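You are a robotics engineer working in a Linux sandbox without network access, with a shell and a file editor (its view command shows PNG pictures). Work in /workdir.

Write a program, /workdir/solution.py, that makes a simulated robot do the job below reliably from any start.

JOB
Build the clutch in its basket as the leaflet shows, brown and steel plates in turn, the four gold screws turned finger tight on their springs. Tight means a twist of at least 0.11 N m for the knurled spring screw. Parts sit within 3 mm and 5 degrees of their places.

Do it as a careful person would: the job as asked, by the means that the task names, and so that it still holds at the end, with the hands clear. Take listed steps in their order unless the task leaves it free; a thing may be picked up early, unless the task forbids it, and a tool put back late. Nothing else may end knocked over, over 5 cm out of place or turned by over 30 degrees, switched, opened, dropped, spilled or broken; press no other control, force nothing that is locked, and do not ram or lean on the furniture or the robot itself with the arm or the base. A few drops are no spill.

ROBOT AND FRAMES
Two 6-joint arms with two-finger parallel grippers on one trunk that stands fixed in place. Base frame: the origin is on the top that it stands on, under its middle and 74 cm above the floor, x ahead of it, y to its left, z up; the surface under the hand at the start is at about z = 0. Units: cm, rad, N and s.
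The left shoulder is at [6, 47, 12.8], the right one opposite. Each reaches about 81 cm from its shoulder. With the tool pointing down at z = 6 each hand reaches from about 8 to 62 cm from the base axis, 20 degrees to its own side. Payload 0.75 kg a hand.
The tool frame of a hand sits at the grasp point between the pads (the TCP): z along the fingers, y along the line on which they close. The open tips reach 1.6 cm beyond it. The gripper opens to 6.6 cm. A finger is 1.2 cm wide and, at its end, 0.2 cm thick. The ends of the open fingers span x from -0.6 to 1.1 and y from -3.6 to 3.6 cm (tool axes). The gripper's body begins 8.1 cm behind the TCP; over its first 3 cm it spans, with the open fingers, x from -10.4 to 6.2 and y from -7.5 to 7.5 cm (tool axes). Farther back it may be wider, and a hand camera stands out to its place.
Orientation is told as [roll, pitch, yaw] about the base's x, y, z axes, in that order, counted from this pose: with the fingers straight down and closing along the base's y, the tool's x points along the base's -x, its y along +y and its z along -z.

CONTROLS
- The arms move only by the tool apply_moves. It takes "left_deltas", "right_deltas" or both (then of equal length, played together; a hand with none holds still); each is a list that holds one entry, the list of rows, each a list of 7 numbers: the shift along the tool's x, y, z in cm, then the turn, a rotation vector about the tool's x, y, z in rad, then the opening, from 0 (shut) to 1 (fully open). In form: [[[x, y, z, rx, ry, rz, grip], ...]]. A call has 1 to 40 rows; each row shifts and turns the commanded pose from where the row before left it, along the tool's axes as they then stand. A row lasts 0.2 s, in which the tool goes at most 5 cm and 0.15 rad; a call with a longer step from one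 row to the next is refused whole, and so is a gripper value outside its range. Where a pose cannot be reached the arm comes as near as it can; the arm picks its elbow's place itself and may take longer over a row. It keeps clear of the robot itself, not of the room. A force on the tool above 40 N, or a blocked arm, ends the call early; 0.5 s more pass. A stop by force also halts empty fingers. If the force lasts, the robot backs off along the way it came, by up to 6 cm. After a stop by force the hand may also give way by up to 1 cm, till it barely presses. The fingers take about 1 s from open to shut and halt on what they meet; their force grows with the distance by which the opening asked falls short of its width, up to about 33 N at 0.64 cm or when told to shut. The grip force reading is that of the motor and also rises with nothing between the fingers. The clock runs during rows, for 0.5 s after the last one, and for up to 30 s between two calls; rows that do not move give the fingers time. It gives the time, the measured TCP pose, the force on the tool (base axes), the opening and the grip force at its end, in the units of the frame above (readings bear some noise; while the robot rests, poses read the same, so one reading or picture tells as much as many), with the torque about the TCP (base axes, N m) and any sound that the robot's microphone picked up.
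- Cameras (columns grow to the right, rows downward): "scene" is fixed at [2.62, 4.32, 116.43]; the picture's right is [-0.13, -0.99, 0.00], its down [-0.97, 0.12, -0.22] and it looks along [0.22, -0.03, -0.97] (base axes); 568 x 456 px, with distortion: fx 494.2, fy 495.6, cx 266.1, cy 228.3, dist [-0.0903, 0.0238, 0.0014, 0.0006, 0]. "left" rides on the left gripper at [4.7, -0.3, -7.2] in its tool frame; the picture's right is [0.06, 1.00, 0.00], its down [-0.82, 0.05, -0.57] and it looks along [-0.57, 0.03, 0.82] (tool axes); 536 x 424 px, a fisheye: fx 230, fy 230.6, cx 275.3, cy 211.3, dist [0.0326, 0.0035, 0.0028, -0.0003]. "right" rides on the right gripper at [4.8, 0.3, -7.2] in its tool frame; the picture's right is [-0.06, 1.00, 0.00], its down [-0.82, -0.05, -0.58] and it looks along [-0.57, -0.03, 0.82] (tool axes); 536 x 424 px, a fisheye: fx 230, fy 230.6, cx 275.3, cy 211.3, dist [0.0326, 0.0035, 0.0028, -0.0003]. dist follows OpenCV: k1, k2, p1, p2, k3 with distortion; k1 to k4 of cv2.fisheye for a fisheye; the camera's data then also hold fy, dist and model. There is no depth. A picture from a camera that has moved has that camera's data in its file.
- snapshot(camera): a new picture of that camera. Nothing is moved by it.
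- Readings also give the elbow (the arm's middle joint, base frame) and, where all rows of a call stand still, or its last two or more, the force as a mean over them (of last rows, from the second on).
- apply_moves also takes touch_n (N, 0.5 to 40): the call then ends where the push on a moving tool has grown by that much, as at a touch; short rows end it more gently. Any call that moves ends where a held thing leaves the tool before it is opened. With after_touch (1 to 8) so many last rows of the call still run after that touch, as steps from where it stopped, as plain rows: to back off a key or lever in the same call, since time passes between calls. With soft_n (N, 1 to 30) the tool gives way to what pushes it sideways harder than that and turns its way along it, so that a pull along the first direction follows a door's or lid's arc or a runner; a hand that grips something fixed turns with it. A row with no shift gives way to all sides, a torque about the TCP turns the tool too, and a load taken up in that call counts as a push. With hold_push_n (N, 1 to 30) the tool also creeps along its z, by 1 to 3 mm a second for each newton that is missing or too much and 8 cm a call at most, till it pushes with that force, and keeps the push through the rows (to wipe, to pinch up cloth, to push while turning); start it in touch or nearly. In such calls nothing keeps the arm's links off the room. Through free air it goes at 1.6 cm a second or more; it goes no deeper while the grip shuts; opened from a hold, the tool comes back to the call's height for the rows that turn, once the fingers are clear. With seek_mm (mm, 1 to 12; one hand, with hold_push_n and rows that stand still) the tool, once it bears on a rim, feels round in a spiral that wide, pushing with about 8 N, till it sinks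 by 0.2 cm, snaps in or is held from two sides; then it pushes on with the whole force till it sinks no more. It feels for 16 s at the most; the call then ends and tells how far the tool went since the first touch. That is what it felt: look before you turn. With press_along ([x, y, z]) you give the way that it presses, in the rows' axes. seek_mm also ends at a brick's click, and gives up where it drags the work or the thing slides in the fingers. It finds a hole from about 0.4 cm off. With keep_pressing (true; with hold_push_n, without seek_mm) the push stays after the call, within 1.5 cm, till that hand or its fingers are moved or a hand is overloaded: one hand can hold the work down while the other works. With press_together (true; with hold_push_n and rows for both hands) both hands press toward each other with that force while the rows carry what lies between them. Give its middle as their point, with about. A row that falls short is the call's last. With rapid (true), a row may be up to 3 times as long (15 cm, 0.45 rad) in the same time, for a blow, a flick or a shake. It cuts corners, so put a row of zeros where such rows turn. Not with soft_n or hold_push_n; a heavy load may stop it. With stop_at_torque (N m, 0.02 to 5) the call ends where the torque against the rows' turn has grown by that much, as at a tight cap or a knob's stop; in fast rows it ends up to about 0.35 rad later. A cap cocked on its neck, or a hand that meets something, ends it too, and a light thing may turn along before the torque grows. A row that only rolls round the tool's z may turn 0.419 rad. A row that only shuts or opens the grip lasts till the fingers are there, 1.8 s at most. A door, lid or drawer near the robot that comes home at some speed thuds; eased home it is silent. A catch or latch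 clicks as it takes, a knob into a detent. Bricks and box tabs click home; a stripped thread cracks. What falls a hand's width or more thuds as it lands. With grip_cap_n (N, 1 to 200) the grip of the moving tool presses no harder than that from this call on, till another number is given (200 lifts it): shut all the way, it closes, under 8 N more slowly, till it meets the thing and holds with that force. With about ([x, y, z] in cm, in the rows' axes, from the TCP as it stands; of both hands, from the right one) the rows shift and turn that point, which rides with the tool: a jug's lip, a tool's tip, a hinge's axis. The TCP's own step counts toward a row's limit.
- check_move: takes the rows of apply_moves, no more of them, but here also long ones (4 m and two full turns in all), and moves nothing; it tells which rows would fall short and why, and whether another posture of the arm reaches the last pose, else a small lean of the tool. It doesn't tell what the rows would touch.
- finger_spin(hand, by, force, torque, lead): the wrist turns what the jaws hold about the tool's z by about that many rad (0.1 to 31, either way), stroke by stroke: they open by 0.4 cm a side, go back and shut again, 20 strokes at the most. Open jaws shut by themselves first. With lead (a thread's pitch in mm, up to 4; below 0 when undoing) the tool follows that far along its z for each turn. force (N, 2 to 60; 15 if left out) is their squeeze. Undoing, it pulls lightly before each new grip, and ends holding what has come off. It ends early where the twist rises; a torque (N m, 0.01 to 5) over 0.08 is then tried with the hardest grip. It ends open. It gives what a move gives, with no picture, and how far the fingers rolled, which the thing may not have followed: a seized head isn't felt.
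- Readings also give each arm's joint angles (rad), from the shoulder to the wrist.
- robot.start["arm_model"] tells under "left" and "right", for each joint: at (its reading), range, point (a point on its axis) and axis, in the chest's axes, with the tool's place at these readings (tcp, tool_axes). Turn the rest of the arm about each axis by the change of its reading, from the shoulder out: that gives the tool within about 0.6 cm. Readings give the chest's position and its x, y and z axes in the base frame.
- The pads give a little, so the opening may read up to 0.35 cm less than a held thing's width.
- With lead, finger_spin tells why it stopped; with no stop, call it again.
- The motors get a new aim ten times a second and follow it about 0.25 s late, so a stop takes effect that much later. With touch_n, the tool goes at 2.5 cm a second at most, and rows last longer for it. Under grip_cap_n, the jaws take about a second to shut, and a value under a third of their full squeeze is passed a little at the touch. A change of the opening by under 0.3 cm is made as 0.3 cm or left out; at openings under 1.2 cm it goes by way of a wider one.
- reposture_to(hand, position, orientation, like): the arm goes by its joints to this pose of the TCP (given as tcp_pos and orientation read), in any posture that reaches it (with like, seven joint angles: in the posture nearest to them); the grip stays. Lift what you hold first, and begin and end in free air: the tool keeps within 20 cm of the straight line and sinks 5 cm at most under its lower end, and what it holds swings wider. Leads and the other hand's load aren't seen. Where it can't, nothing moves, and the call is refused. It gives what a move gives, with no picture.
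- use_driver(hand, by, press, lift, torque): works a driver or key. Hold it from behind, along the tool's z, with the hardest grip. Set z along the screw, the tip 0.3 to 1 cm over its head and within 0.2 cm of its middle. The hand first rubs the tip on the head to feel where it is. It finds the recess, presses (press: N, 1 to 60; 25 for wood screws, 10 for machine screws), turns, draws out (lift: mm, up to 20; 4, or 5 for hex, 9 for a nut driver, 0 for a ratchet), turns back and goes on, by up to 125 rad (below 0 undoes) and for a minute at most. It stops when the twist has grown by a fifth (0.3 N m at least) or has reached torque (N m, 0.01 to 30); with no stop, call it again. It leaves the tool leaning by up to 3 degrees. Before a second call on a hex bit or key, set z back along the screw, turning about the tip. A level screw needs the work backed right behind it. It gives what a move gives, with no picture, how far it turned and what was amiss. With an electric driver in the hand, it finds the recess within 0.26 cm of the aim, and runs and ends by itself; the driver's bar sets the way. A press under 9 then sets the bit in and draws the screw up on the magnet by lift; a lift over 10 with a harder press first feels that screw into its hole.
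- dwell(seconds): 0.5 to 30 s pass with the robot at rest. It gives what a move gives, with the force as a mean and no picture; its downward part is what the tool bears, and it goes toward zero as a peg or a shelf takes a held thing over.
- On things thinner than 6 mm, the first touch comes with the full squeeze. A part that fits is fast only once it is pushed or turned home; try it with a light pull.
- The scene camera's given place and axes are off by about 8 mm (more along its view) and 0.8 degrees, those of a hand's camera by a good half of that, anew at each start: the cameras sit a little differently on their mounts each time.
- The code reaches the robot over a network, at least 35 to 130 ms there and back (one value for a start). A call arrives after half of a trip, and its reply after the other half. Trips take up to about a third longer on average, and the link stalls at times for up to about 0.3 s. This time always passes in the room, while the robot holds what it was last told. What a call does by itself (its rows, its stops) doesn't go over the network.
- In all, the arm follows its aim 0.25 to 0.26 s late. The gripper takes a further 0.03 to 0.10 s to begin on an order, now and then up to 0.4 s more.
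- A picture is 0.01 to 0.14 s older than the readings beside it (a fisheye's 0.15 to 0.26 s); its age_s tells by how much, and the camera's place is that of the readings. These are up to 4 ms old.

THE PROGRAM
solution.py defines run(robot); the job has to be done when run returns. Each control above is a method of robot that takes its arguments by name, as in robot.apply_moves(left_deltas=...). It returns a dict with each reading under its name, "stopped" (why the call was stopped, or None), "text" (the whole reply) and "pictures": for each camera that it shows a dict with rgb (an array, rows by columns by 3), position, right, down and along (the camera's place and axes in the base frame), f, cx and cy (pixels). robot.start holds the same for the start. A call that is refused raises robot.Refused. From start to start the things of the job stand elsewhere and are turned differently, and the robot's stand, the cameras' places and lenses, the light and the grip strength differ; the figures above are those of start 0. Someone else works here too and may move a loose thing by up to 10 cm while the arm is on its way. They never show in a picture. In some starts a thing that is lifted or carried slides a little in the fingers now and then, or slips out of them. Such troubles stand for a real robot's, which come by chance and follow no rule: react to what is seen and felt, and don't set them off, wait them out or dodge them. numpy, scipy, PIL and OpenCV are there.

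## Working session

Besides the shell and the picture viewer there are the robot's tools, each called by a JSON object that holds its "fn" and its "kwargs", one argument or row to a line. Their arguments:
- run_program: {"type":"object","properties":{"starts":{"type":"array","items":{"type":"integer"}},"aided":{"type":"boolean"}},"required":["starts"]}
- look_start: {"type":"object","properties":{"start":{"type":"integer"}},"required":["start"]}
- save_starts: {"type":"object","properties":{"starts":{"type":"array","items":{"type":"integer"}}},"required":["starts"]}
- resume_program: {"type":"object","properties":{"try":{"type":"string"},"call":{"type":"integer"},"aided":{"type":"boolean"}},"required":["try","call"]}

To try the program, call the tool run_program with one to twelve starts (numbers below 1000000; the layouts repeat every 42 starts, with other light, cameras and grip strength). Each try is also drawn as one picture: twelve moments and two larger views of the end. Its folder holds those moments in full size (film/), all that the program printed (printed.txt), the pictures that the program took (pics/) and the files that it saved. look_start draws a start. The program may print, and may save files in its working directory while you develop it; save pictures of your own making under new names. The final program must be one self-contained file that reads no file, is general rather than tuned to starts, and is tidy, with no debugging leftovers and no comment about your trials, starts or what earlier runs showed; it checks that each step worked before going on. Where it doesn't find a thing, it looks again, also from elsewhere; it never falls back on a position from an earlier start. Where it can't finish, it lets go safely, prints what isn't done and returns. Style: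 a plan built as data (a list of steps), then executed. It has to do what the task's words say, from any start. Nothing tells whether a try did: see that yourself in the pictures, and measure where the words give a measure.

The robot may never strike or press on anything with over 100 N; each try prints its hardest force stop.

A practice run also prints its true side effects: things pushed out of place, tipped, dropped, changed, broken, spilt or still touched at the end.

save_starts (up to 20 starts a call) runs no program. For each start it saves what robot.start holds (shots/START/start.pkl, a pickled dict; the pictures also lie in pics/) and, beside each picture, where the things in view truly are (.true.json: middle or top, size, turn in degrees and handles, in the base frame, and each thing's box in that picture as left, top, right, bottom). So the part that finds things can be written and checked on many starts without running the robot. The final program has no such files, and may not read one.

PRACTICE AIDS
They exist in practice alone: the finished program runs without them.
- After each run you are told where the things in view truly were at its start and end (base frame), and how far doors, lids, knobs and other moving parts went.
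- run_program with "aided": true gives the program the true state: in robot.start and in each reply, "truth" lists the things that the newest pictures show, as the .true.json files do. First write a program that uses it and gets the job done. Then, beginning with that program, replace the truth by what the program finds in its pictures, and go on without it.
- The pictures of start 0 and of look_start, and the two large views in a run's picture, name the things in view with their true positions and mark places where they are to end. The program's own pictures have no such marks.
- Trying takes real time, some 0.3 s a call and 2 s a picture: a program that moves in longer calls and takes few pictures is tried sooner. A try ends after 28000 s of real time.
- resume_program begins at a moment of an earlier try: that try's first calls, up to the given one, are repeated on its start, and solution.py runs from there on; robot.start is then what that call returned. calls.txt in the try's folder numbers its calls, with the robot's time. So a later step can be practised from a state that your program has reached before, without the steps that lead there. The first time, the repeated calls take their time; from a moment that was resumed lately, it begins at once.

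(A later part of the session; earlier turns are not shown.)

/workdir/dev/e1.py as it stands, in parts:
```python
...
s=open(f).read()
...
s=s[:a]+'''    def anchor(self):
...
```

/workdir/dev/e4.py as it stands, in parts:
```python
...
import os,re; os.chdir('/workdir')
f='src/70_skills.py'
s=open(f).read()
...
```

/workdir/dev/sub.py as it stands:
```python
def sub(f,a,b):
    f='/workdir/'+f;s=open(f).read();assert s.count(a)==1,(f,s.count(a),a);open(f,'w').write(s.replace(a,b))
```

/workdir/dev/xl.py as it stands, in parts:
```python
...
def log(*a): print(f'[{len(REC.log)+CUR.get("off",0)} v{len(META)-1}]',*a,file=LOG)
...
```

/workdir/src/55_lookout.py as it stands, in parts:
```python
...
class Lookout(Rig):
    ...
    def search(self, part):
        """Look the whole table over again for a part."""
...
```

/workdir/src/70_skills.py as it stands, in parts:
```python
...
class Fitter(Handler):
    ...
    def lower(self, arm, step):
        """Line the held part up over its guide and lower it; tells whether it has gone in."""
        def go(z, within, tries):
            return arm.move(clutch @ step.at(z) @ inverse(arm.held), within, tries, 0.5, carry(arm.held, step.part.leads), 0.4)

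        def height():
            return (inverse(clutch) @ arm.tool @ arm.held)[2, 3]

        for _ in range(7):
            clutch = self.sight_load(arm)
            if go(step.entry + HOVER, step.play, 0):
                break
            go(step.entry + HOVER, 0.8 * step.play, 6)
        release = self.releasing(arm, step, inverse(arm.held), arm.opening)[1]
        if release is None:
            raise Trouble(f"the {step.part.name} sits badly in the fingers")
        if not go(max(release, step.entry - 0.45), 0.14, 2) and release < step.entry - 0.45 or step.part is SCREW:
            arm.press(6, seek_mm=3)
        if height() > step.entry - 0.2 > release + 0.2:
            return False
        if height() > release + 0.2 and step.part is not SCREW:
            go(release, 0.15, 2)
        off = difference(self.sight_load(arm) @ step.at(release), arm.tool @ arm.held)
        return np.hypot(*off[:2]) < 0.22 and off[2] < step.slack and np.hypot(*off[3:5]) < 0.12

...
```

```bash
cd /workdir/dev; cat > e.py <<'EOF'
from sub import sub
sub('src/70_skills.py', """            go(release, 0.15, 2)
""", """            go(release, 0.08, 2)
""")
EOF
python e.py; cd ..; python dev/build.py xbase xexp xl; python -c "
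for k,l in ((3,40),(5,11),(7,7),(11,0),(13,33),(17,19)): print(42*k+l,end=' ')"
```

```text
166 221 301 462 579 733 
```

{"fn": "run_program", "kwargs": {
  "starts": [166,221,301,462,579,733],
  "aided": true
}}

```text
start 166: the program ran to its end; ended at 2170 s after 1299 calls; force stops 0; side effects: none; picture: runs/036_start166/film.png
truly, at the start (base frame, cm): brown friction plate middle [28.5, 19.0, 1.5], turned -90.0 degrees; steel clutch plate middle [28.5, -18.6, 1.4], turned -92.0 degrees; brown friction plate middle [28.5, 35.0, 1.5], turned -90.0 degrees; steel clutch plate middle [23.0, -35.0, 1.0], turned -90.0 degrees; brown friction plate middle [44.5, 19.0, 1.5], turned -90.0 degrees; clutch lifter middle [20.6, -5.1, 1.7], turned -158.0 degrees; pressure plate middle [45.8, 40.0, 1.3], turned 13.0 degrees; green clutch spring middle [41.2, -31.5, 1.2], turned 95.0 degrees; green clutch spring middle [41.2, -45.6, 1.2], turned 73.0 degrees; green clutch spring middle [52.2, -34.6, 1.2], turned -44.0 degrees; green clutch spring middle [12.2, -13.1, 1.2], turned -79.0 degrees; knurled spring screw middle [42.6, 0.7, 1.2], turned 156.0 degrees; knurled spring screw middle [17.5, -30.9, 1.2], turned 35.0 degrees; knurled spring screw middle [53.7, -38.7, 1.2], turned 147.0 degrees; knurled spring screw middle [25.0, -26.1, 0.9], turned 88.0 degrees; leaflet middle [65.7, 2.9, 13.3], turned -87.0 degrees
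truly, at the end (base frame, cm): brown friction plate middle [33.0, 0.0, 4.8], turned -180.0 degrees; brown friction plate middle [33.0, 0.1, 5.8], turned 180.0 degrees; brown friction plate middle [33.0, 0.1, 5.3], turned 180.0 degrees; clutch lifter middle [33.0, 0.0, 6.3], turned -124.0 degrees; pressure plate middle [33.0, 0.1, 7.2], turned -90.0 degrees; green clutch spring middle [34.9, 2.0, 8.0], turned 153.0 degrees; green clutch spring middle [34.9, -2.0, 8.0], turned 176.0 degrees; green clutch spring middle [31.0, -1.9, 8.0], turned 6.0 degrees; green clutch spring middle [31.1, 1.9, 8.0], turned -54.0 degrees; knurled spring screw middle [34.9, 1.9, 9.4], turned -167.0 degrees; knurled spring screw middle [31.1, -1.9, 9.4], turned -92.0 degrees; knurled spring screw middle [34.9, -1.9, 9.4], turned 95.0 degrees; knurled spring screw middle [31.1, 1.9, 9.4], turned -166.0 degrees
spring 1: the spring is not where it was
spring 2: the spring is not where it was
tightening screw 4: the screw's head slid out of the fingers
t 2169.8 MB 548
calls 1299 pics 224 cpu 105

start 221: the program ran to its end; ended at 2402 s after 1454 calls; force stops 0; side effects: none; picture: runs/036_start221/film.png
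truly, at the start (base frame, cm): brown friction plate middle [28.5, 19.0, 1.5], turned -90.0 degrees; steel clutch plate middle [20.9, -16.0, 0.8], turned -114.0 degrees; brown friction plate middle [28.5, 35.0, 1.5], turned -90.0 degrees; steel clutch plate middle [27.1, -34.6, 1.4], turned -90.0 degrees; brown friction plate middle [44.5, 19.0, 1.5], turned -90.0 degrees; clutch lifter middle [46.1, -5.0, 1.7], turned -33.0 degrees; pressure plate middle [42.9, 37.6, 1.3], turned -3.0 degrees; green clutch spring middle [42.4, -26.0, 1.2], turned -75.0 degrees; green clutch spring middle [52.9, -14.8, 1.2], turned 9.0 degrees; green clutch spring middle [40.5, -32.2, 1.2], turned 127.0 degrees; green clutch spring middle [37.2, -37.1, 1.2], turned 96.0 degrees; knurled spring screw middle [27.3, -42.2, 1.2], turned 25.0 degrees; knurled spring screw middle [26.0, -18.5, 2.4], turned 61.0 degrees; knurled spring screw middle [19.5, -24.2, 1.0], turned -53.0 degrees; knurled spring screw middle [45.3, -12.4, 1.2], turned 57.0 degrees; leaflet middle [66.6, 3.2, 13.3], turned -89.0 degrees
truly, at the end (base frame, cm): brown friction plate middle [33.0, 0.0, 4.8], turned 180.0 degrees; brown friction plate middle [32.9, 0.1, 5.8], turned -180.0 degrees; brown friction plate middle [33.0, 0.1, 5.3], turned -180.0 degrees; clutch lifter middle [33.0, 0.0, 6.3], turned -32.0 degrees; pressure plate middle [32.9, 0.0, 7.2], turned -90.0 degrees; green clutch spring middle [31.1, 2.0, 8.0], turned 4.0 degrees; green clutch spring middle [34.9, 1.9, 8.0], turned 26.0 degrees; green clutch spring middle [31.1, -1.8, 8.0], turned 159.0 degrees; green clutch spring middle [34.9, -1.9, 8.0], turned 170.0 degrees; knurled spring screw middle [34.9, -1.9, 9.4], turned -101.0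 degrees; knurled spring screw middle [31.1, -1.9, 9.4], turned 7.0 degrees; knurled spring screw middle [31.1, 1.9, 9.4], turned -125.0 degrees; knurled spring screw middle [34.9, 1.9, 9.4], turned 180.0 degrees
screw 4: the left arm was stopped: stopped in row 1 (left hand): the held thing left the tool; the commanded pose is now the measured one
t 2401.8 MB 550
calls 1454 pics 235 cpu 109

start 301: the program ran to its end; ended at 2079 s after 1211 calls; force stops 0; side effects: none; picture: runs/036_start301/film.png
truly, at the start (base frame, cm): brown friction plate middle [23.5, 24.0, 1.5], turned -90.0 degrees; steel clutch plate middle [23.1, -14.7, 1.4], turned -90.0 degrees; brown friction plate middle [23.5, 40.0, 1.5], turned -90.0 degrees; steel clutch plate middle [14.7, -31.7, 0.3], turned -86.0 degrees; brown friction plate middle [39.5, 24.0, 1.5], turned -90.0 degrees; clutch lifter middle [19.0, 9.7, 1.7], turned -174.0 degrees; pressure plate middle [49.5, 42.3, 1.3], turned 68.0 degrees; green clutch spring middle [37.0, -32.2, 1.2], turned 84.0 degrees; green clutch spring middle [43.6, -1.8, 1.2], turned 155.0 degrees; green clutch spring middle [35.0, -22.0, 1.2], turned -103.0 degrees; green clutch spring middle [11.4, -2.4, 1.2], turned 34.0 degrees; knurled spring screw middle [40.3, -34.2, 1.4], turned 119.0 degrees; knurled spring screw middle [26.4, -38.0, 1.2], turned 4.0 degrees; knurled spring screw middle [37.3, 1.8, 1.3], turned 147.0 degrees; knurled spring screw middle [26.4, -15.2, 2.2], turned 94.0 degrees; leaflet middle [60.2, 7.5, 13.3], turned -91.0 degrees
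truly, at the end (base frame, cm): brown friction plate middle [28.0, 5.0, 4.8], turned 180.0 degrees; brown friction plate middle [28.0, 5.0, 5.8], turned 180.0 degrees; brown friction plate middle [28.0, 5.0, 5.3], turned 180.0 degrees; clutch lifter middle [28.0, 5.0, 6.3], turned -147.0 degrees; pressure plate middle [28.0, 5.0, 7.2], turned 0.0 degrees; green clutch spring middle [29.9, 3.1, 8.0], turned 162.0 degrees; green clutch spring middle [29.9, 6.9, 8.0], turned 164.0 degrees; green clutch spring middle [26.1, 3.1, 8.0], turned -88.0 degrees; green clutch spring middle [26.1, 6.9, 8.0], turned 32.0 degrees; knurled spring screw middle [26.1, 3.1, 9.4], turned 22.0 degrees; knurled spring screw middle [29.9, 3.1, 9.4], turned -63.0 degrees; knurled spring screw middle [29.9, 6.9, 9.4], turned -159.0 degrees; knurled spring screw middle [26.1, 6.9, 9.4], turned -170.0 degrees
screw 1: the screw has swung in the fingers
t 2078.5 MB 548
calls 1211 pics 213 cpu 116

start 462: the program ran to its end; ended at 2501 s after 1439 calls; force stops 0; side effects: none; picture: runs/036_start462/film.png
truly, at the start (base frame, cm): brown friction plate middle [28.5, 19.0, 1.5], turned -90.0 degrees; steel clutch plate middle [28.5, -19.0, 1.4], turned -90.0 degrees; brown friction plate middle [28.5, 35.0, 1.5], turned -90.0 degrees; steel clutch plate middle [28.5, -35.0, 1.4], turned -90.0 degrees; brown friction plate middle [44.5, 19.0, 1.5], turned -90.0 degrees; clutch lifter middle [48.3, -44.7, 1.7], turned -32.0 degrees; pressure plate middle [49.6, 39.3, 1.3], turned -139.0 degrees; green clutch spring middle [38.8, -31.9, 1.2], turned 77.0 degrees; green clutch spring middle [49.1, -0.4, 1.2], turned -78.0 degrees; green clutch spring middle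 [19.7, 3.3, 1.2], turned -141.0 degrees; green clutch spring middle [37.9, -20.8, 1.2], turned 1.0 degrees; knurled spring screw middle [19.3, -16.8, 1.2], turned 103.0 degrees; knurled spring screw middle [27.2, -42.6, 1.2], turned 59.0 degrees; knurled spring screw middle [27.2, -9.6, 1.2], turned 61.0 degrees; leaflet middle [63.9, -9.9, 13.3], turned -88.0 degrees
truly, at the end (base frame, cm): brown friction plate middle [33.0, 0.0, 4.8], turned 89.0 degrees; brown friction plate middle [33.0, 0.0, 5.8], turned 90.0 degrees; brown friction plate middle [33.0, -0.1, 5.3], turned -45.0 degrees; clutch lifter middle [33.0, 0.0, 6.3], turned 11.0 degrees; pressure plate middle [33.0, 0.0, 7.2], turned 180.0 degrees; green clutch spring middle [34.8, -1.9, 8.0], turned 58.0 degrees; green clutch spring middle [31.1, 2.0, 8.0], turned -94.0 degrees; green clutch spring middle [34.9, 2.0, 8.0], turned -174.0 degrees; green clutch spring middle [31.1, -1.8, 8.0], turned 14.0 degrees; knurled spring screw middle [31.1, 1.9, 9.4], turned 25.0 degrees; knurled spring screw middle [31.1, -1.9, 9.4], turned -116.0 degrees; knurled spring screw middle [34.9, -1.9, 9.4], turned -177.0 degrees; knurled spring screw middle [34.9, 1.9, 9.4], turned -36.0 degrees
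first brown plate: the left arm was stopped: stopped in row 6 (left hand): the held thing left the tool; the commanded pose is now the measured one
second brown plate: the left arm was stopped: stopped in row 11 (left hand): the held thing left the tool; the commanded pose is now the measured one
third brown plate: the left arm was stopped: stopped in row 8 (left hand): the held thing left the tool; the commanded pose is now the measured one
t 2500.6 MB 550
calls 1439 pics 232 cpu 142

start 579: the program ran to its end; ended at 2321 s after 1348 calls; force stops 0; side effects: none; picture: runs/036_start579/film.png
truly, at the start (base frame, cm): brown friction plate middle [28.5, 14.0, 1.5], turned -90.0 degrees; steel clutch plate middle [28.6, -22.6, 1.4], turned -106.0 degrees; brown friction plate middle [28.5, 30.0, 1.5], turned -90.0 degrees; steel clutch plate middle [25.0, -40.1, 1.3], turned -90.0 degrees; brown friction plate middle [44.5, 14.0, 1.5], turned -90.0 degrees; clutch lifter middle [37.0, -42.9, 1.7], turned 79.0 degrees; pressure plate middle [49.2, 38.0, 1.3], turned -130.0 degrees; green clutch spring middle [49.2, -16.8, 1.2], turned -15.0 degrees; green clutch spring middle [44.9, -10.2, 1.2], turned -118.0 degrees; green clutch spring middle [15.6, -37.2, 1.2], turned -84.0 degrees; green clutch spring middle [39.5, -20.7, 1.2], turned 25.0 degrees; knurled spring screw middle [57.1, -36.8, 1.2], turned -25.0 degrees; knurled spring screw middle [40.7, -8.4, 2.1], turned 94.0 degrees; knurled spring screw middle [53.7, -27.0, 1.2], turned -38.0 degrees; knurled spring screw middle [54.9, -42.1, 1.2], turned 76.0 degrees; leaflet middle [64.2, 0.7, 13.3], turned -86.0 degrees
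truly, at the end (base frame, cm): brown friction plate middle [33.0, -5.0, 4.8], turned -90.0 degrees; brown friction plate middle [33.0, -5.0, 5.8], turned -90.0 degrees; brown friction plate middle [33.0, -4.9, 5.3], turned -90.0 degrees; clutch lifter middle [33.0, -5.0, 6.3], turned 103.0 degrees; pressure plate middle [33.0, -5.0, 7.2], turned 180.0 degrees; green clutch spring middle [31.0, -6.9, 8.0], turned 17.0 degrees; green clutch spring middle [34.9, -3.2, 8.0], turned -108.0 degrees; green clutch spring middle [34.9, -6.9, 8.0], turned -23.0 degrees; green clutch spring middle [31.1, -3.1, 8.0], turned 98.0 degrees; knurled spring screw middle [31.1, -6.9, 9.4], turned -44.0 degrees; knurled spring screw middle [34.9, -3.1, 9.4], turned -167.0 degrees; knurled spring screw middle [31.1, -3.1, 9.4], turned -54.0 degrees; knurled spring screw middle [34.9, -6.9, 9.4], turned 163.0 degrees
pressure plate: the pressure plate is not where it was
tightening screw 1: the screw's head slid out of the fingers
t 2321.4 MB 546
calls 1348 pics 223 cpu 109

start 733: the program ran to its end; ended at 2406 s after 1399 calls; force stops 0; side effects: none; picture: runs/036_start733/film.png
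truly, at the start (base frame, cm): brown friction plate middle [28.5, 9.0, 1.5], turned -90.0 degrees; steel clutch plate middle [14.5, -17.7, 0.1], turned -121.0 degrees; brown friction plate middle [28.5, 25.0, 1.5], turned -90.0 degrees; steel clutch plate middle [30.0, -43.8, 1.4], turned -87.0 degrees; brown friction plate middle [44.5, 9.0, 1.5], turned -90.0 degrees; clutch lifter middle [44.1, -58.9, 1.7], turned 73.0 degrees; pressure plate middle [48.9, 36.2, 1.3], turned 66.0 degrees; green clutch spring middle [49.8, -7.4, 1.2], turned 3.0 degrees; green clutch spring middle [52.4, -16.1, 1.2], turned -167.0 degrees; green clutch spring middle [38.9, -40.4, 1.2], turned 147.0 degrees; green clutch spring middle [48.3, -2.5, 1.2], turned -53.0 degrees; knurled spring screw middle [38.9, -16.8, 2.1], turned -81.0 degrees; knurled spring screw middle [25.4, -21.0, 1.0], turned -164.0 degrees; knurled spring screw middle [44.3, -35.3, 1.2], turned -38.0 degrees; knurled spring screw middle [27.0, -44.7, 1.3], turned -13.0 degrees
truly, at the end (base frame, cm): brown friction plate middle [33.0, -10.0, 4.8], turned 0.0 degrees; brown friction plate middle [33.0, -10.0, 5.8], turned 90.0 degrees; brown friction plate middle [33.0, -10.0, 5.3], turned -90.0 degrees; pressure plate middle [33.0, -9.9, 7.2], turned -90.0 degrees; green clutch spring middle [31.1, -8.2, 8.0], turned 77.0 degrees; green clutch spring middle [31.1, -11.9, 8.0], turned -137.0 degrees; green clutch spring middle [34.9, -11.9, 8.0], turned -125.0 degrees; green clutch spring middle [35.0, -8.1, 8.0], turned -82.0 degrees; knurled spring screw middle [31.1, -11.9, 9.4], turned -32.0 degrees; knurled spring screw middle [34.9, -8.1, 9.4], turned 66.0 degrees; knurled spring screw middle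 [31.1, -8.1, 9.4], turned -113.0 degrees; knurled spring screw middle [34.9, -11.9, 9.4], turned 99.0 degrees
lifter: the lifter is not where it was
lifter: the lifter is not where it was
screw 1: the left arm cannot reach a pose
t 2406.3 MB 549
calls 1399 pics 240 cpu 133
```

```bash
cd /workdir/runs; for f in 036_start166 036_start579; do echo == $f; grep -n -B9 -A14 "TROUBLE the screw's head" $f/log.txt | cut -c1-150; done
```

```text
== 036_start166
425-[1212 v224] stroke made 297 res 0 tw 0.02 turned 295 gf 33.4 off [ 0.2  0.5 -0.2] 
426-[1216 v224] stroke made 297 res 0 tw 0.05 turned 297 gf 33.1 off [ 0.3  0.  -1.1] 
427-[1220 v224] stroke made 297 res 0 tw 0.05 turned 300 gf 33.0 off [-0.6  0.5 -1.3] 
428-[1227 v224] stroke made 297 res 0 tw 0.01 turned 298 gf 32.8 off [ 0.4 -0.6 -0.9] 
429-[1231 v224] stroke made 297 res 0 tw 0.05 turned 300 gf 33.1 off [ 0.9  0.7 -1.3] 
430-[1235 v224] stroke made 297 res 0 tw -0.01 turned 300 gf 33.8 off [ 1.2 -0.2 -1.7] 
431-[1240 v224] TROUBLE the right arm was stopped: stopped in row 4 (right hand): the torque grew by the amount asked; the commanded pose is now the m
432-[1243 v224] stroke made 64 res 1 tw -0.28 turned 37 gf 32.9 off [-0.5  0.7  2.2] 
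433-[1248 v224] stroke made 91 res 0 tw 0.18 turned 2 gf 33.4 off [-0.9 -0.6  0.6] 
434:[1250 v224] TROUBLE the screw's head slid out of the fingers in ['carry_out', 'advance', 'tighten', 'g', 'stroke'] 0.95 0.94 n62
435-[1258 v225]  clutch (-0.4 -0.2 -0.5 mm|-0.0 0.2 0.1) 0.93 n149
436-[1265 v225] TROUBLE the right arm was stopped: stopped in row 2 (right hand): the torque grew by the amount asked; the commanded pose is now the m
437-[1268 v225] stroke made 7 res 1 tw -0.35 turned 0 gf 32.9 off [-0.6 -0.1  0.4] 
438-[1272 v225] stroke made 90 res 0 tw 0.10 turned 1 gf 33.2 off [-0.  -0.1  2.1] 
439-[1277 v225] stroke made 90 res 0 tw 0.09 turned 0 gf 33.3 off [ 1.   0.4 -0.8] 
440-[1281 v225] stroke made 90 res 0 tw 0.16 turned 0 gf 33.0 off [-0.4 -0.8 -0.4] 
441-[1286 v225] stroke made 90 res 0 tw 0.13 turned 0 gf 32.9 off [-0.4 -0.   1.6] 
442-[1290 v225] stroke made 90 res 0 tw 0.12 turned 1 gf 33.1 off [-0.8 -0.4  3.3] 
443-[1297 v225] stroke made 90 res 0 tw 0.32 turned 0 gf 32.9 off [-0.3 -0.4  0.6] 
444-[1299 v225] END t 2169.8 moves 176 calls/move 2.25 missed 25
== 036_start579
275-[748 v173] stroke made 297 res 0 tw 0.04 turned 299 gf 33.5 off [ 1.2 -0.   0. ] 
276-[755 v173] stroke made 296 res 0 tw -0.01 turned 300 gf 32.6 off [0.5 1.4 0.7] 
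277-[760 v173] stroke made 297 res 0 tw -0.03 turned 300 gf 33.0 off [-0.2  1.1 -0.1] 
278-[764 v173] stroke made 297 res 0 tw 0.02 turned 300 gf 33.5 off [-0.   0.6  1.6] 
279-[770 v173] stroke made 297 res 0 tw -0.00 turned 298 gf 32.9 off [-0.2  0.8 -0.6] 
280-[774 v173] stroke made 297 res 0 tw 0.13 turned 296 gf 33.1 off [-0.4  0.7  1.8] 
281-[780 v173] TROUBLE the right arm was stopped: stopped in row 3 (right hand): the torque grew by the amount asked; the commanded pose is now the me
282-[783 v173] stroke made 30 res 1 tw -0.29 turned 13 gf 32.7 off [0.3 0.2 1.8] 
283-[789 v173] stroke made 90 res 0 tw 0.31 turned 26 gf 33.1 off [-0.  -0.3 -0.9] 
284:[791 v173] TROUBLE the screw's head slid out of the fingers in ['carry_out', 'advance', 'tighten', 'g', 'stroke'] 0.79 0.78 n63
285-[795 v173] anchor left True moved [-1.5  1.2 -1.2]
286-[799 v174]  clutch (0.4 -0.0 -0.4 mm|-0.0 0.1 -0.0) 0.94 n170
287-[804 v174] TROUBLE the right arm was stopped: stopped in row 2 (right hand): the torque grew by the amount asked; the commanded pose is now the me
288-[807 v174] stroke made 3 res 1 tw -0.28 turned 0 gf 32.9 off [ 0.2 -0.6  1.5] 
289-[811 v174] stroke made 90 res 0 tw 0.24 turned 1 gf 33.6 off [-0.7  0.   1.2] 
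290-[815 v174] stroke made 90 res 0 tw 0.24 turned 0 gf 33.2 off [-0.9  1.   0.5] 
291-[822 v174] stroke made 90 res 0 tw 0.24 turned 1 gf 32.5 off [ 0.5  0.8 -1.7] 
292-[827 v174] stroke made 90 res 0 tw 0.25 turned 0 gf 33.5 off [0.  1.6 0.8] 
293-[836 v174] stroke made 90 res 0 tw 0.22 turned 0 gf 33.2 off [0.2 0.5 3.2] 
294-[837 v174] ===== screw 2 t 1375.6 cpu 85
295-[843 v176] locate screw [ 54.2 -26.9   0.9] score 0.97 truth err [-0.1 -0.1  1.3] tilt 180/179 yaw -38
296-[843 v176] route 8.3 hand_to_hand
297-[843 v176] PICK screw right [ 54.2 -26.9   0.9] slope 0.01 upper False table False open 2.2
298-[847 v177] spot (-0.4 -0.1 0.2 mm|-0.0 0.9 0.0) 0.95 0.95 n79 truth err [ 0.3 -0.2  1. ] tilt 180/180 yaw -38
```

```bash
cd /workdir/runs; echo == 221; grep -n -B16 -A22 "held thing left" 036_start221/log.txt | cut -c1-190; echo == 733; grep -n -B8 -A12 "cannot reach" 036_start733/log.txt | cut -c1-190;  sed -n '/===== lifter/,/===== pressure/p' 036_start733/log.txt | tail -8 | cut -c1-190
```

```text
== 221
439-[1316 v227] press (0.1 -0.3 0.5 mm|-0.3 -2.5 -0.2) None
440-[1317 v228] hold (-0.5 -0.2 -0.1 mm|-0.8 1.1 0.1) w 1.44 [9] max 0.74 n60 truth err [ 1.5 -1.8 -0.2] tilt 0/2 yaw -134
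441-[1317 v228]  clutch (-0.3 0.1 -2.0 mm|0.5 -0.8 -0.3) 0.66 n91 part at (3.3 -0.9 100.4 mm|-2.5 -0.6 0.5)
442-[1317 v228] lowered False
443-[1320 v229] hold (0.2 0.2 -3.2 mm|-0.1 -0.3 0.2) w 1.44 [9] max 0.77 n63 truth err [ 0.8 -1.   0.7] tilt 0/1 yaw -134
444-[1320 v229]  clutch (-0.1 -1.5 -1.3 mm|-0.0 -0.8 0.2) 0.53 n95 part at (2.1 0.4 100.5 mm|-0.9 0.1 0.1)
445-[1327 v230] hold (0.7 -0.0 -1.8 mm|-0.0 1.8 0.0) w 1.44 [9] max 0.80 n65 truth err [ 1.1 -1.5  0.3] tilt 0/2 yaw -134
446-[1327 v230]  clutch (0.6 -0.6 -0.1 mm|-0.3 -0.4 0.1) 0.80 n98 part at (1.0 -1.4 98.9 mm|-1.3 0.1 -0.1)
447-[1334 v231] hold (0.7 -0.0 -1.5 mm|0.1 0.3 -0.0) w 1.44 [9] max 0.85 n63 truth err [ 1.2 -1.7 -0. ] tilt 0/2 yaw -134
448-[1334 v231]  clutch (0.5 -0.6 -0.1 mm|0.0 0.0 0.1) 0.88 n100 part at (0.6 -1.1 98.8 mm|-1.8 -0.4 -0.2)
449-[1341 v232] hold (0.2 0.0 -1.1 mm|-0.3 3.1 0.1) w 1.44 [9] max 0.87 n62 truth err [ 1.  -1.6  0.3] tilt 0/2 yaw -134
450-[1341 v232]  clutch (0.2 -0.6 0.0 mm|-0.0 -0.0 -0.0) 0.86 n103 part at (0.7 -1.1 99.0 mm|-2.3 -0.9 -0.0)
451-[1348 v233] hold (0.1 -0.1 -0.6 mm|-0.1 1.2 0.1) w 1.44 [9] max 0.79 n61 truth err [ 1.  -1.2 -0.1] tilt 0/1 yaw -135
452-[1348 v233]  clutch (0.3 -0.5 -0.1 mm|-0.2 -0.0 0.0) 0.90 n101 part at (0.6 -1.0 98.6 mm|-0.4 0.2 -0.5)
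453-[1355 v234] hold (0.4 0.0 -0.7 mm|0.4 0.2 -0.1) w 1.44 [9] max 0.79 n62 truth err [ 0.9 -1.   0.4] tilt 0/1 yaw -135
454-[1355 v234]  clutch (0.6 -0.5 -0.0 mm|-0.1 -0.1 0.1) 0.93 n100 part at (0.5 -0.6 99.1 mm|-0.4 -0.2 -0.1)
455:[1358 v234] TROUBLE the left arm was stopped: stopped in row 1 (left hand): the held thing left the tool; the commanded pose is now the measured one in ['go', 'g', 'move', 'follow', 'pla
456-[1359 v234] anchor right True moved [-1.8 -1.  -0.8]
457-[1367 v235]  clutch (0.3 -0.2 -0.2 mm|-0.0 -0.0 0.1) 0.96 n116
458-[1367 v235] settled (0.0 -0.4 0.9 mm|-0.8 -0.2 0.0) 0.83 0.86 n63 truth err [ 0.1 -0.4  0.9] tilt 0/1 yaw -133
459-[1367 v235] ===== tightening screw 4 t 2235.9 cpu 108
460-[1371 v236]  clutch (-0.0 0.4 -0.6 mm|0.0 0.0 0.1) 0.98 n150
461-[1380 v236] stroke made 297 res 0 tw 0.04 turned 298 gf 29.9 off [-0.1 -0.1  0.3] 
462-[1384 v236] stroke made 297 res 0 tw 0.03 turned 300 gf 30.4 off [-1.4 -1.3 -1.7] 
463-[1392 v236] stroke made 297 res 0 tw 0.00 turned 301 gf 30.1 off [-0.1 -1.4 -3.5] 
464-[1397 v236] stroke made 297 res 0 tw -0.05 turned 300 gf 30.3 off [-1.3 -1.5 -1. ] 
465-[1402 v236] stroke made 297 res 0 tw 0.03 turned 301 gf 30.3 off [-0.2  0.1 -1.9] 
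466-[1406 v236] stroke made 297 res 0 tw 0.04 turned 300 gf 30.2 off [-0.4 -0.3 -4.1] 
467-[1412 v236] stroke made 297 res 0 tw 0.02 turned 299 gf 30.6 off [-0.6 -0.7  0.7] 
468-[1416 v236] TROUBLE the right arm was stopped: stopped in row 3 (right hand): the torque grew by the amount asked; the commanded pose is now the measured one in ['tighten', 'g', 'stroke'
469-[1419 v236] stroke made 27 res 1 tw -0.28 turned 27 gf 29.2 off [0.1 0.5 1.8] 
470-[1427 v236] stroke made 90 res 0 tw 0.19 turned 1 gf 29.6 off [1.  2.7 2.1] 
471-[1433 v236] stroke made 90 res 0 tw 0.23 turned 0 gf 30.0 off [ 1.1  1.3 -1.7] 
472-[1440 v236] stroke made 90 res 0 tw 0.24 turned 0 gf 30.3 off [-0.7  1.   1.9] 
473-[1446 v236] stroke made 90 res 0 tw 0.21 turned 1 gf 30.6 off [0.5 1.7 7.1] 
474-[1452 v236] stroke made 90 res 0 tw 0.21 turned 0 gf 30.5 off [1.2 1.6 1.1] 
475-[1454 v236] END t 2401.8 moves 191 calls/move 2.72 missed 37
== 733
262-[735 v180] hold (0.3 0.0 -0.5 mm|-0.2 0.1 0.1) w 1.47 [9] max 0.87 n70 truth err [ 0.2 -0.8  0.3] tilt 0/1 yaw -28
263-[735 v180]  clutch (0.3 -0.4 0.1 mm|0.1 0.0 0.3) 0.80 n180 part at (-0.2 -0.4 106.9 mm|0.5 0.9 0.2)
264-[739 v180] press (0.3 -0.6 11.6 mm|-1.1 -1.9 -2.5) None
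265-[740 v181] hold (5.1 -0.2 4.3 mm|1.5 26.1 -0.2) w 1.44 [162] max 0.84 n69 truth err [ 1.  -1.9  1.2] tilt 24/26 yaw 19
266-[740 v181]  clutch (0.6 -0.5 0.1 mm|0.0 0.0 0.2) 0.79 n159 part at (4.7 -10.0 97.0 mm|-22.2 -14.5 2.1)
267-[740 v181] lowered False
268-[743 v182] hold (-0.1 -0.1 0.0 mm|0.5 -1.0 0.2) w 1.44 [9] max 0.85 n55 truth err [ 1.2 -1.   0.5] tilt 24/26 yaw 19
269-[743 v182]  clutch (0.4 -0.6 -0.1 mm|0.1 0.0 0.2) 0.80 n193 part at (5.0 -9.8 113.5 mm|-21.2 -14.4 2.8)
270:[743 v182] TROUBLE the left arm cannot reach a pose in ['g', 'lower', 'go', 'g', 'move'] [9] max 0.85 n55
271-[747 v182] PUT DOWN at [18.   0.   1.1] lean 0.00
272-[749 v183] hold (-0.8 -0.0 1.0 mm|0.7 -3.4 -0.1) w 1.44 [9] max 0.84 n55 truth err [0.1 0.1 1.2] tilt 2/3 yaw -16
273-[764 v185] locate screw [ 24.7 -20.3   1. ] score 0.86 truth err [0.5 0.3 0.4] tilt 97/96 yaw -164
274-[764 v185] route 12.0 hand_to_hand
275-[764 v185] PICK screw right [ 24.7 -20.3   1. ] slope 0.14 upper False table False open 2.2
276-[768 v186] spot (-0.9 1.1 -0.9 mm|-1.8 1.1 -0.2) 0.62 0.63 n69 truth err [ 0.1 -0.5  1.8] tilt 97/96 yaw -164
277-[775 v186] grasp right w 0.39 of 0.58 miss (-0.1 -0.7 -0.0 mm|0.8 -0.5 0.1)
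278-[777 v187] hold (-0.4 0.3 -0.8 mm|-0.1 0.1 0.4) w 0.38 [9] max 0.79 n76 truth err [ 1.2 -0.1  1.6] tilt 96/96 yaw -161
279-[777 v187] HAND OVER at [ 20. -10.  17.] axis [0.3 0.8 0.5]
280-[780 v188] hold (0.1 -0.5 -0.1 mm|0.1 -0.2 -0.4) w 0.38 [9] max 0.76 n124 truth err [-0.1 -0.7  2.2] tilt 62/61 yaw 109
281-[787 v189] spot (2.3 -0.4 -1.9 mm|0.1 0.3 0.0) [26] max 0.79 n127 truth err [ 0.  -0.3 -0.8] tilt 62/61 yaw 109
282-[789 v190] spot (-0.7 0.3 0.4 mm|0.4 0.5 -0.0) 0.71 0.71 n72 truth err [ 0.8 -0.2  0.1] tilt 62/62 yaw 109
[460 v120] hold (0.0 0.1 -0.1 mm|0.0 -0.2 0.0) w 1.06 [9] max 0.92 n63 truth err [-0.2 -0.3  0.2] tilt 1/1 yaw -8
[460 v120]  clutch (-0.3 -0.2 -0.2 mm|0.1 -0.1 0.2) 0.90 n196 part at (0.2 0.2 61.4 mm|0.6 0.6 0.4)
[463 v121] hold (0.2 -0.0 -0.3 mm|-0.1 -0.2 -0.1) w 1.06 [9] max 0.89 n64 truth err [-0.  -0.1 -1. ] tilt 1/0 yaw -9
[463 v121]  clutch (-0.4 -0.0 -0.4 mm|-0.0 -0.3 0.2) 0.89 n215 part at (0.6 -0.1 49.5 mm|0.3 0.1 -0.3)
[463 v121] lowered True
[469 v122]  clutch (0.1 -0.1 0.2 mm|0.0 -0.2 0.1) 0.88 n322
[469 v122] settled (1.2 -0.0 -2.4 mm|1.1 -0.6 -0.0) 0.88 0.91 0.84 0.84 n89 truth err [ 1.  -0.4 -2.4] tilt 0/1 yaw -11
[469 v122] ===== pressure plate t 753.4 cpu 64
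```

```bash
cd /workdir/runs; sed -n 424,442p 036_start221/log.txt | cut -c1-190; echo; python - <<'EOF'
import re,glob
# final check of screw insertions: the last 'part at' before 'lowered'
for f in sorted(glob.glob('/workdir/runs/03[03-6]_*/log.txt')):
    step=None;last=None;out=[]
    for l in open(f):
        if '=====' in l: step=l.split('=====')[1].split(' t ')[0].strip()
        if 'part at' in l: last=l
        if 'lowered' in l and step.startswith('screw'):
            m=re.search(r'\) (\d\.\d\d) n(\d+) part at \((\S+) (\S+) (\S+) mm\|(\S+) (\S+)',last)
            out.append(('' if 'True' in l else 'F!')+'%s,%s,%s(%s)'%(m[3],m[4],m[5],m[1]))
    print(f.split('/')[-2],' '.join(out))
EOF
```

```text
[1285 v221]  clutch (0.4 -0.4 -0.1 mm|0.1 0.1 0.1) 0.91 n109 part at (-0.1 -0.1 105.4 mm|-0.7 0.2 -0.1)
[1289 v221] press (-0.1 0.2 1.6 mm|0.8 -1.0 1.2) None
[1290 v222] hold (-1.2 -0.1 0.4 mm|0.1 -0.3 -0.1) w 1.44 [9] max 0.82 n59 truth err [ 0.9 -0.9  0.3] tilt 0/1 yaw -136
[1290 v222]  clutch (0.2 0.3 -1.6 mm|-0.3 -0.9 -0.4) 0.64 n90 part at (2.4 -1.5 100.2 mm|-0.4 1.1 -1.2)
[1290 v222] lowered False
[1293 v223] hold (-0.1 -0.0 0.1 mm|-0.1 -1.0 0.0) w 1.44 [9] max 0.94 n61 truth err [ 0.7 -0.9  0.7] tilt 0/1 yaw -136
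[1293 v223]  clutch (0.3 -0.5 -0.0 mm|0.0 -0.0 0.0) 0.91 n123 part at (0.3 -0.3 113.5 mm|0.0 0.8 -1.7)
[1297 v224] hold (-0.2 -0.0 0.4 mm|0.5 -0.0 -0.2) w 1.44 [9] max 0.88 n64 truth err [ 0.2 -0.2  0.7] tilt 1/1 yaw -134
[1297 v224]  clutch (0.4 -0.4 -0.2 mm|0.2 0.0 0.0) 0.90 n114 part at (-0.3 0.6 107.7 mm|0.5 -0.5 0.1)
[1304 v225] hold (0.1 -0.0 -0.0 mm|-0.2 0.2 0.1) w 1.44 [9] max 0.90 n64 truth err [ 0.1 -0.3 -0. ] tilt 1/0 yaw -134
[1304 v225]  clutch (0.6 -0.6 -0.4 mm|0.1 -0.0 0.0) 0.94 n121 part at (-0.4 -2.5 110.1 mm|-0.2 -0.4 -0.2)
[1311 v226] hold (-0.1 0.1 0.0 mm|0.3 -0.3 -0.1) w 1.44 [9] max 0.84 n63 truth err [ 0.7 -0.3  1.1] tilt 1/1 yaw -134
[1311 v226]  clutch (0.5 -0.5 -0.0 mm|0.0 -0.1 0.1) 0.90 n117 part at (0.2 -0.7 106.9 mm|1.0 -0.3 0.0)
[1313 v227] hold (0.1 -0.0 -0.1 mm|0.1 0.3 -0.0) w 1.44 [9] max 0.81 n64 truth err [ 0.8 -0.7  0.8] tilt 1/1 yaw -134
[1313 v227]  clutch (0.3 -0.3 -0.0 mm|0.2 0.1 0.1) 0.90 n114 part at (0.3 -0.0 106.6 mm|0.8 -0.5 0.3)
[1316 v227] press (0.1 -0.3 0.5 mm|-0.3 -2.5 -0.2) None
[1317 v228] hold (-0.5 -0.2 -0.1 mm|-0.8 1.1 0.1) w 1.44 [9] max 0.74 n60 truth err [ 1.5 -1.8 -0.2] tilt 0/2 yaw -134
[1317 v228]  clutch (-0.3 0.1 -2.0 mm|0.5 -0.8 -0.3) 0.66 n91 part at (3.3 -0.9 100.4 mm|-2.5 -0.6 0.5)
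[1317 v228] lowered False

030_start11 
030_start13 -0.2,0.2,99.5(0.93) -0.9,-0.0,98.8(0.94) F!-0.2,-0.1,100.7(0.93) -0.4,1.1,98.2(0.91) -0.6,-0.2,99.4(0.86) -0.3,0.3,100.0(0.82)
030_start16 0.3,-0.3,99.5(0.81) -0.3,1.0,98.9(0.94) -0.2,-0.3,99.7(0.99) -0.3,0.6,99.2(0.95)
030_start18 1.0,0.1,98.8(0.77) -0.1,0.1,99.7(0.87) -0.0,-0.0,99.4(0.89) F!0.9,1.0,101.6(0.64) F!0.5,1.3,101.8(0.62) F!1.5,0.5,101.2(0.52) F!1.3,-4.3,101.7(0.95) -0.4,0.2,99.5(0.96)
030_start3 0.8,-0.6,98.9(0.91) -0.4,-0.2,99.1(0.98) -0.7,-0.3,99.4(0.91) -0.6,0.2,99.6(0.94)
030_start8 0.3,-1.0,98.9(0.89) -0.3,-0.6,99.4(0.94) 0.5,-1.0,98.3(0.94) 0.2,-1.8,98.8(0.89)
033_start13 0.4,-0.5,99.1(0.91) 0.2,-0.9,98.9(0.88)
033_start18 1.0,1.1,98.1(0.88) -0.0,0.9,99.0(0.91)
033_start3 0.0,-0.4,99.1(0.90) 0.2,-0.5,99.4(0.92)
034_start24 0.3,-0.3,99.5(0.90) 0.0,-0.3,99.9(0.91) 0.3,-0.2,99.5(0.96) 1.3,-1.4,98.6(0.89)
034_start25 0.9,-1.6,97.9(0.93) 0.6,-1.8,97.8(0.96) 0.4,-0.8,99.2(0.95) 0.6,-1.2,98.4(0.95)
034_start26 0.7,-0.9,98.5(0.91) 0.5,-0.7,98.9(0.94) 0.6,-0.5,99.1(0.89) -0.1,0.2,99.5(0.97)
034_start27 1.2,0.8,98.8(0.81) -0.1,0.1,100.4(0.94) 0.0,0.1,100.5(0.95) -0.2,-0.4,99.4(0.97)
034_start28 0.1,0.1,99.5(0.85) 0.8,-0.9,99.2(0.88) 0.6,-1.0,98.7(0.91) 0.7,-0.7,98.3(0.94)
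034_start31 0.9,-1.2,99.0(0.84) 0.1,0.3,99.1(0.87) 0.2,-0.3,99.4(0.90) 0.1,-0.5,99.7(0.91)
035_start32 -0.4,-0.2,100.1(0.86) 0.3,-0.9,99.0(0.86) 0.6,-1.5,98.5(0.83) 0.6,-1.3,99.1(0.83)
035_start34 0.1,0.4,99.0(0.77) -0.1,-0.7,99.6(0.92) 0.4,-0.6,99.1(0.96) 0.3,-0.9,98.1(0.96)
035_start36 0.1,-0.4,99.2(0.89) 0.6,-0.9,98.1(0.95) -0.0,-1.1,97.3(0.91) 0.9,-1.4,98.4(0.84)
035_start38 0.0,-0.5,99.3(0.89) 0.5,-0.4,98.9(0.98) 0.2,-0.5,99.1(0.94) 0.3,-0.4,98.3(0.93)
035_start39 0.8,0.9,98.8(0.84) 0.5,-0.7,99.1(0.95) 0.4,-1.3,98.3(0.95) 0.6,-1.7,98.2(0.96)
035_start41 0.1,0.0,99.7(0.94) -0.2,-0.2,99.8(0.94) 0.2,-0.7,99.3(0.96) 0.3,-0.9,98.0(0.95)
036_start166 0.1,0.4,98.7(0.73) 0.1,-0.4,99.4(0.93) 0.2,-0.9,99.0(0.93) -0.1,-0.4,99.0(0.88)
036_start221 0.3,-0.7,98.8(0.93) -0.1,-0.4,99.1(0.93) 1.0,-1.4,98.2(0.92) F!2.4,-1.5,100.2(0.64) F!3.3,-0.9,100.4(0.66)
036_start301 0.6,-0.3,99.4(0.89) 0.3,-0.4,99.6(0.94) 0.2,-0.5,99.6(0.97) 0.4,-0.7,99.3(0.92)
036_start462 1.0,-1.0,97.9(0.93) 0.4,0.8,98.7(0.87) 0.3,-0.7,98.4(0.93) 0.5,-1.8,97.5(0.92)
036_start579 0.0,-0.0,99.7(0.88) 0.4,-0.6,99.4(0.92) 0.3,-0.4,99.3(0.86) 0.8,-1.3,99.1(0.87)
036_start733 F!4.7,-10.0,97.0(0.79) -0.6,0.6,100.4(0.80) 0.9,-1.8,98.8(0.79) -0.1,0.4,99.3(0.99) 0.1,0.2,99.6(0.93)
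```

```bash
cd /workdir/dev; sed -n 60,90p lib.py; cat ../src/10_camera.py | sed -n 95,173p; cat ../src/25_clutch.py
```

```text
        v=View(unpack(r)['pictures'][m['side']],m['pose'],m['white']);v.tool,v.angles=m['tool'],m['angles'];mask_hand(v,v.tool,m['opening']);v.m=m;v.index=i;return v
    def things(s,i,built=None): return [Thing(NAMED[n],p) for n,p,b in s.meta[i]['things'] if n in NAMED and built in(None,b)]
    def truth(s,i,part,near):
        T=truths(part,s.meta[i]['truth']);t=min(T,key=lambda t:np.linalg.norm(carry(s.W,t['centre'])-near));return carry(s.W,t['centre']),t
def pts(v,part,pose,others=()): return np.vstack([carry(pose,e.points) for e,_ in outline_of(part,others)(v,pose)])
def crop(v,centre,P,half=45,sc=4,gam=.7,mask=False):
    im=overlay(v,P,sc,None,gam)[::-1,::-1]
    if mask: im=im.copy();im[...,2][cv2.resize(v.clear,None,fx=sc,fy=sc)<.5]+=40
    c=(v.project(centre)*sc).astype(int);h=half*sc
    im=cv2.copyMakeBorder(np.ascontiguousarray(im),h,h,h,h,0);return im[c[1]:c[1]+2*h,c[0]:c[0]+2*h][::-1,::-1]
    a, b = np.array(a, float), np.array(b, float)
    return Edges(a + np.linspace(margin, 1 - margin, count)[:, None] * (b - a), np.tile(unit(b - a), (count, 1)))


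def arc(radius, z, count, half=np.pi, centre=(0, 0)):
    angle = half * (2 * (np.arange(count) + 0.5) / count - 1)
    c, s = np.cos(angle), np.sin(angle)
    return Edges(np.c_[centre[0] + radius * c, centre[1] + radius * s, np.full(count, z)], np.c_[-s, c, 0 * c])


def edge_normals(view, edges):
    """The edges' pixels, and there the unit vectors along the edge and out of the body."""
    pixels = view.project(edges.points)
    along = unit(view.project(edges.points + 0.01 * edges.directions) - pixels)
    return pixels, along, along[:, ::-1] * [-1, 1]


def find_edges(view, edges, reach, judge=None):
    """Search across each model edge for the picture's edge; judge(inner, outer) rates the colours beside it."""
    pixels, along, out = edge_normals(view, edges)
    steps = np.arange(-reach - 2.5, reach + 2.51, 0.5)
    across = pixels[:, None] + out[:, None] * steps[:, None]
    profile = sum(view.sample(view.rgb, across + side * along[:, None], cv2.INTER_CUBIC) for side in (-1, 0, 1)) / 3
    slope = np.linalg.norm(profile[:, 5:-3] - profile[:, 3:-5], axis=2)
    before, here, after = slope[:, :-2], slope[:, 1:-1], slope[:, 2:]
    steps = steps[5:-5]
    score = np.minimum(here, 25) * ((here > before) & (here >= after) & (here > 3.5))
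    if judge is not None:
        score = score * judge(profile[:, 1:-9], profile[:, 9:-1])
    rows, best = np.arange(len(pixels)), (score * np.exp(-0.8 * (steps / reach) ** 2)).argmax(1)
    before, here, after = before[rows, best], here[rows, best], after[rows, best]
    offset = steps[best] + np.clip(0.25 * (before - after) / np.minimum(before - 2 * here + after, -1e-6), -0.3, 0.3)
    return pixels + out * offset[:, None], out, np.clip(score[rows, best] / 12, 0, 1)


@dataclass
class Fit:
    pose: np.ndarray
    support: float
    count: int
    covariance: np.ndarray

    @property
    def spread(self):
        return np.sqrt(np.diag(self.covariance))


def fit_edges(views, outline, pose, sigma, reaches, prior=None):
    """Refine a pose so that outline(view, pose), a list of (edges, judge), meets the pictures' edges.

    sigma is the uncertainty of the prior pose: shifts along and turns about its own axes.
    """
    prior = pose if prior is None else prior
    stiffness = np.diag(1 / np.square(sigma))
    normal, support, count = stiffness, 0.0, 0
    for reach in reaches:
        found = [(view, edges.points, *find_edges(view, edges.moved(pose), reach, judge))
                 for view in views for edges, judge in outline(view, pose) if len(edges)]
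        if not found:
            return Fit(pose, 0.0, 0, np.diag(np.square(sigma)))
        trust = np.concatenate([entry[4] for entry in found])

        def misses(trial):
            return np.concatenate([((view.project(carry(trial, points)) - seen) * out).sum(1)
                                   for view, points, seen, out, _ in found])

        miss = misses(pose)
        slopes = np.stack([(misses(pose @ nudge(step)) - miss) / 1e-4 for step in 1e-4 * np.eye(6)], 1)
        step, off = np.zeros(6), difference(prior, pose)
        for width in np.geomspace(max(reach, 1.0), max(reach / 5, 0.35), 5):
            weight = trust / (1 + ((miss + slopes @ step) / width) ** 2) / max(0.6, reach / 3) ** 2
            normal = slopes.T @ (slopes * weight[:, None]) + stiffness
            step = -np.linalg.solve(normal, slopes.T @ (weight * miss) + stiffness @ off)
        pose = pose @ nudge(step)
        count = len(trust)
        support = float(np.mean((trust > 0.25) & (np.abs(miss + slopes @ step) < 0.9)))
    return Fit(pose, support, count, np.linalg.inv(normal))


# ---------------------------------------------------------------- the clutch and what stands round it

TABLE = (0, -64), (74, 64)
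POST_TOP, POST_RADIUS = 9.05, 0.56
BASE_HALF, BASE_TOP, BASKET_TOP, HUB_TOP, HUB_FLANGE, SHAFT_TOP = 8.48, 1.2, 6.8, 6.3, 4.7, 5.67


class Clutch(Shape):
    """The empty basket and hub on their blue base; the origin is on the table under the middle."""
    CELL, HALF = 0.05, 9.0
    solids = (
        Block((0, 0, BASE_TOP / 2), (BASE_HALF, BASE_HALF, BASE_TOP / 2)), Lugs(10.95, 0, 1.75, 9.9, folds=4, phase=np.pi / 4),
        Tube(7.1, 0, 2.6), Tube(6.07, 0, 4.2), Tube(5.38, 0, HUB_FLANGE), Tube(1.3, 0, 5.27), Tube(0.88, 0, SHAFT_TOP),
        Lugs(6.07, 0, BASKET_TOP, 5.6, folds=8, phase=np.pi / 8, half=1.55),
        Tube(3.73, 0, HUB_TOP, 3.34), Lugs(4.06, 0, HUB_TOP, 3.4, folds=6, half=1.34),
        *(Tube(POST_RADIUS, 0, POST_TOP, centre=post) for post in POSTS))
    base = line((BASE_HALF, -BASE_HALF, BASE_TOP), (BASE_HALF, BASE_HALF, BASE_TOP), 24, 0.03).around(4)
    holes = arc(0.285, POST_TOP, 12, centre=POSTS[0]).around(4)
    details = joined([
        arc(0.604, 1.36, 10, centre=(7.38, 7.38)).around(4),
        arc(0.55, 8.96, 14, centre=POSTS[0]).around(4),
        line((6.011, 0.985, BASKET_TOP), (5.624, 2.329, BASKET_TOP), 4).mirrored().around(8),
        arc(3.34, HUB_TOP, 40),
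        arc(3.73, HUB_TOP, 3, 0.12).around(6, np.pi / 6),
        line((4.058, 0, HUB_TOP), (3.846, 1.334, HUB_TOP), 3, 0.2).mirrored().around(6),
        arc(5.38, HUB_FLANGE, 40),
        arc(0.883, SHAFT_TOP, 14),
        line((1.39, 0, 5.27), (0.695, 1.204, 5.27), 3, 0.2).around(6)])
    bare_metal = (arc(3.55, HUB_TOP, 40) + arc(5.85, BASKET_TOP, 3, 0.14).around(8, np.pi / 8) + arc(4.8, HUB_FLANGE, 40)).points

    def __init__(self):
        super().__init__()
        ticks = np.arange(-self.HALF, self.HALF + self.CELL / 2, self.CELL)
        tops = [solid.high * (solid.distance(lattice(ticks, ticks, [solid.high - 0.1])[:, :, 0]) < 0) for solid in self.solids]
        self.relief = ndimage.grey_erosion(np.max(tops, 0), size=3)

    def inside(self, points):
        cells = np.clip(np.rint((points[..., :2] + self.HALF) / self.CELL).astype(int), 0, len(self.relief) - 1)
        return points[..., 2] < self.relief[cells[..., 0], cells[..., 1]] - 0.02

    def edges(self, eye):
        sides = joined([flanks(eye, POST_RADIUS, 6.0, 8.6, 5, centre) for centre in POSTS])
        return [(self.base, blue_inside), (self.holes, darker_inside), (self.details + sides, None)]


class Rest(Shape):
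    """Two wooden rails on a board, on which a plate is laid out."""
    rails = [Block((x, 0, 0.65), (0.39, 6.42, 0.65)) for x in (-2.72, 2.72)]
    solids = (*rails, Block((0, 0, 0.15), (3.3, 6.42, 0.15)), Tube(0.6, 0, 0.85))
    colours, border, turns, reaches, most = (light_wood,), 1.0, np.arange(36) * np.pi / 36, (4, 3, 2), 5

    def footprint(self, points):
        return np.minimum(*(rail.distance(points + rail.centre[2] * Z) for rail in self.rails))

    def edges(self, eye):
        return [(joined([rail.top(0.6) for rail in self.rails]), None)]


class Rack(Shape):
    """A wooden bar with five holes."""
    solids = bar, foot = Block((0, 0, 1.1), (1.425, 10.59, 1.1)), Block((0, 0, 0.4), (1.425, 12.43, 0.4))
    holes = joined([arc(0.35, 2.2, 6, centre=(0, 4.534 * k)) for k in range(-2, 3)])
    colours, border, turns, reaches, most = (light_wood,), 1.2, Rest.turns, (6, 3, 2), 1

    def footprint(self, points):
        return self.bar.distance(points + Z)

    def edges(self, eye):
        return [(self.bar.top(0.6), None), (self.holes, darker_inside)]


class Leaflet(Shape):
    """It leans back on its stand; the origin is in the middle of its lower edge."""
    HALF, BACK, TOP = 21.0, 14.7, 26.3
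    solids = (Block((9.65, 0, TOP / 2), (9.65, HALF, TOP / 2)),)
    outline = line((0, HALF, 0.35), (0, -HALF, 0.35), 40, 0.02) + line((0, -HALF, 0.2), (BACK, -HALF, TOP), 24, 0.03).mirrored()
    colours, border, turns, reaches, most = (grey,), 2.5, np.arange(-1.2, 1.21, 0.06), (25, 15, 8, 4, 3), 1

    def footprint(self, points):
        return np.where(points[..., 0] < 2.5, self.distance(points + 0.3 * Z), np.inf)

    def distance(self, points):
        return np.maximum(super().distance(points), points @ unit(np.array([-self.TOP, 0, self.BACK])))

    def edges(self, eye):
        return [(self.outline, grey_inside)]


CLUTCH, REST, RACK, LEAFLET = Clutch(), Rest(), Rack(), Leaflet()
MAST, ARM_FOOT = Shape(Tube(4.5, 0, 120)), Shape(Tube(10.2, 0, 2.5), Tube(7.5, 0, 16))
OFF_LIMITS = Shape(Block((130, 0, 0), (50, 200, 200)), *(Block((0, y, 0), (200, 50, 200)) for y in (-123, 123)))
```

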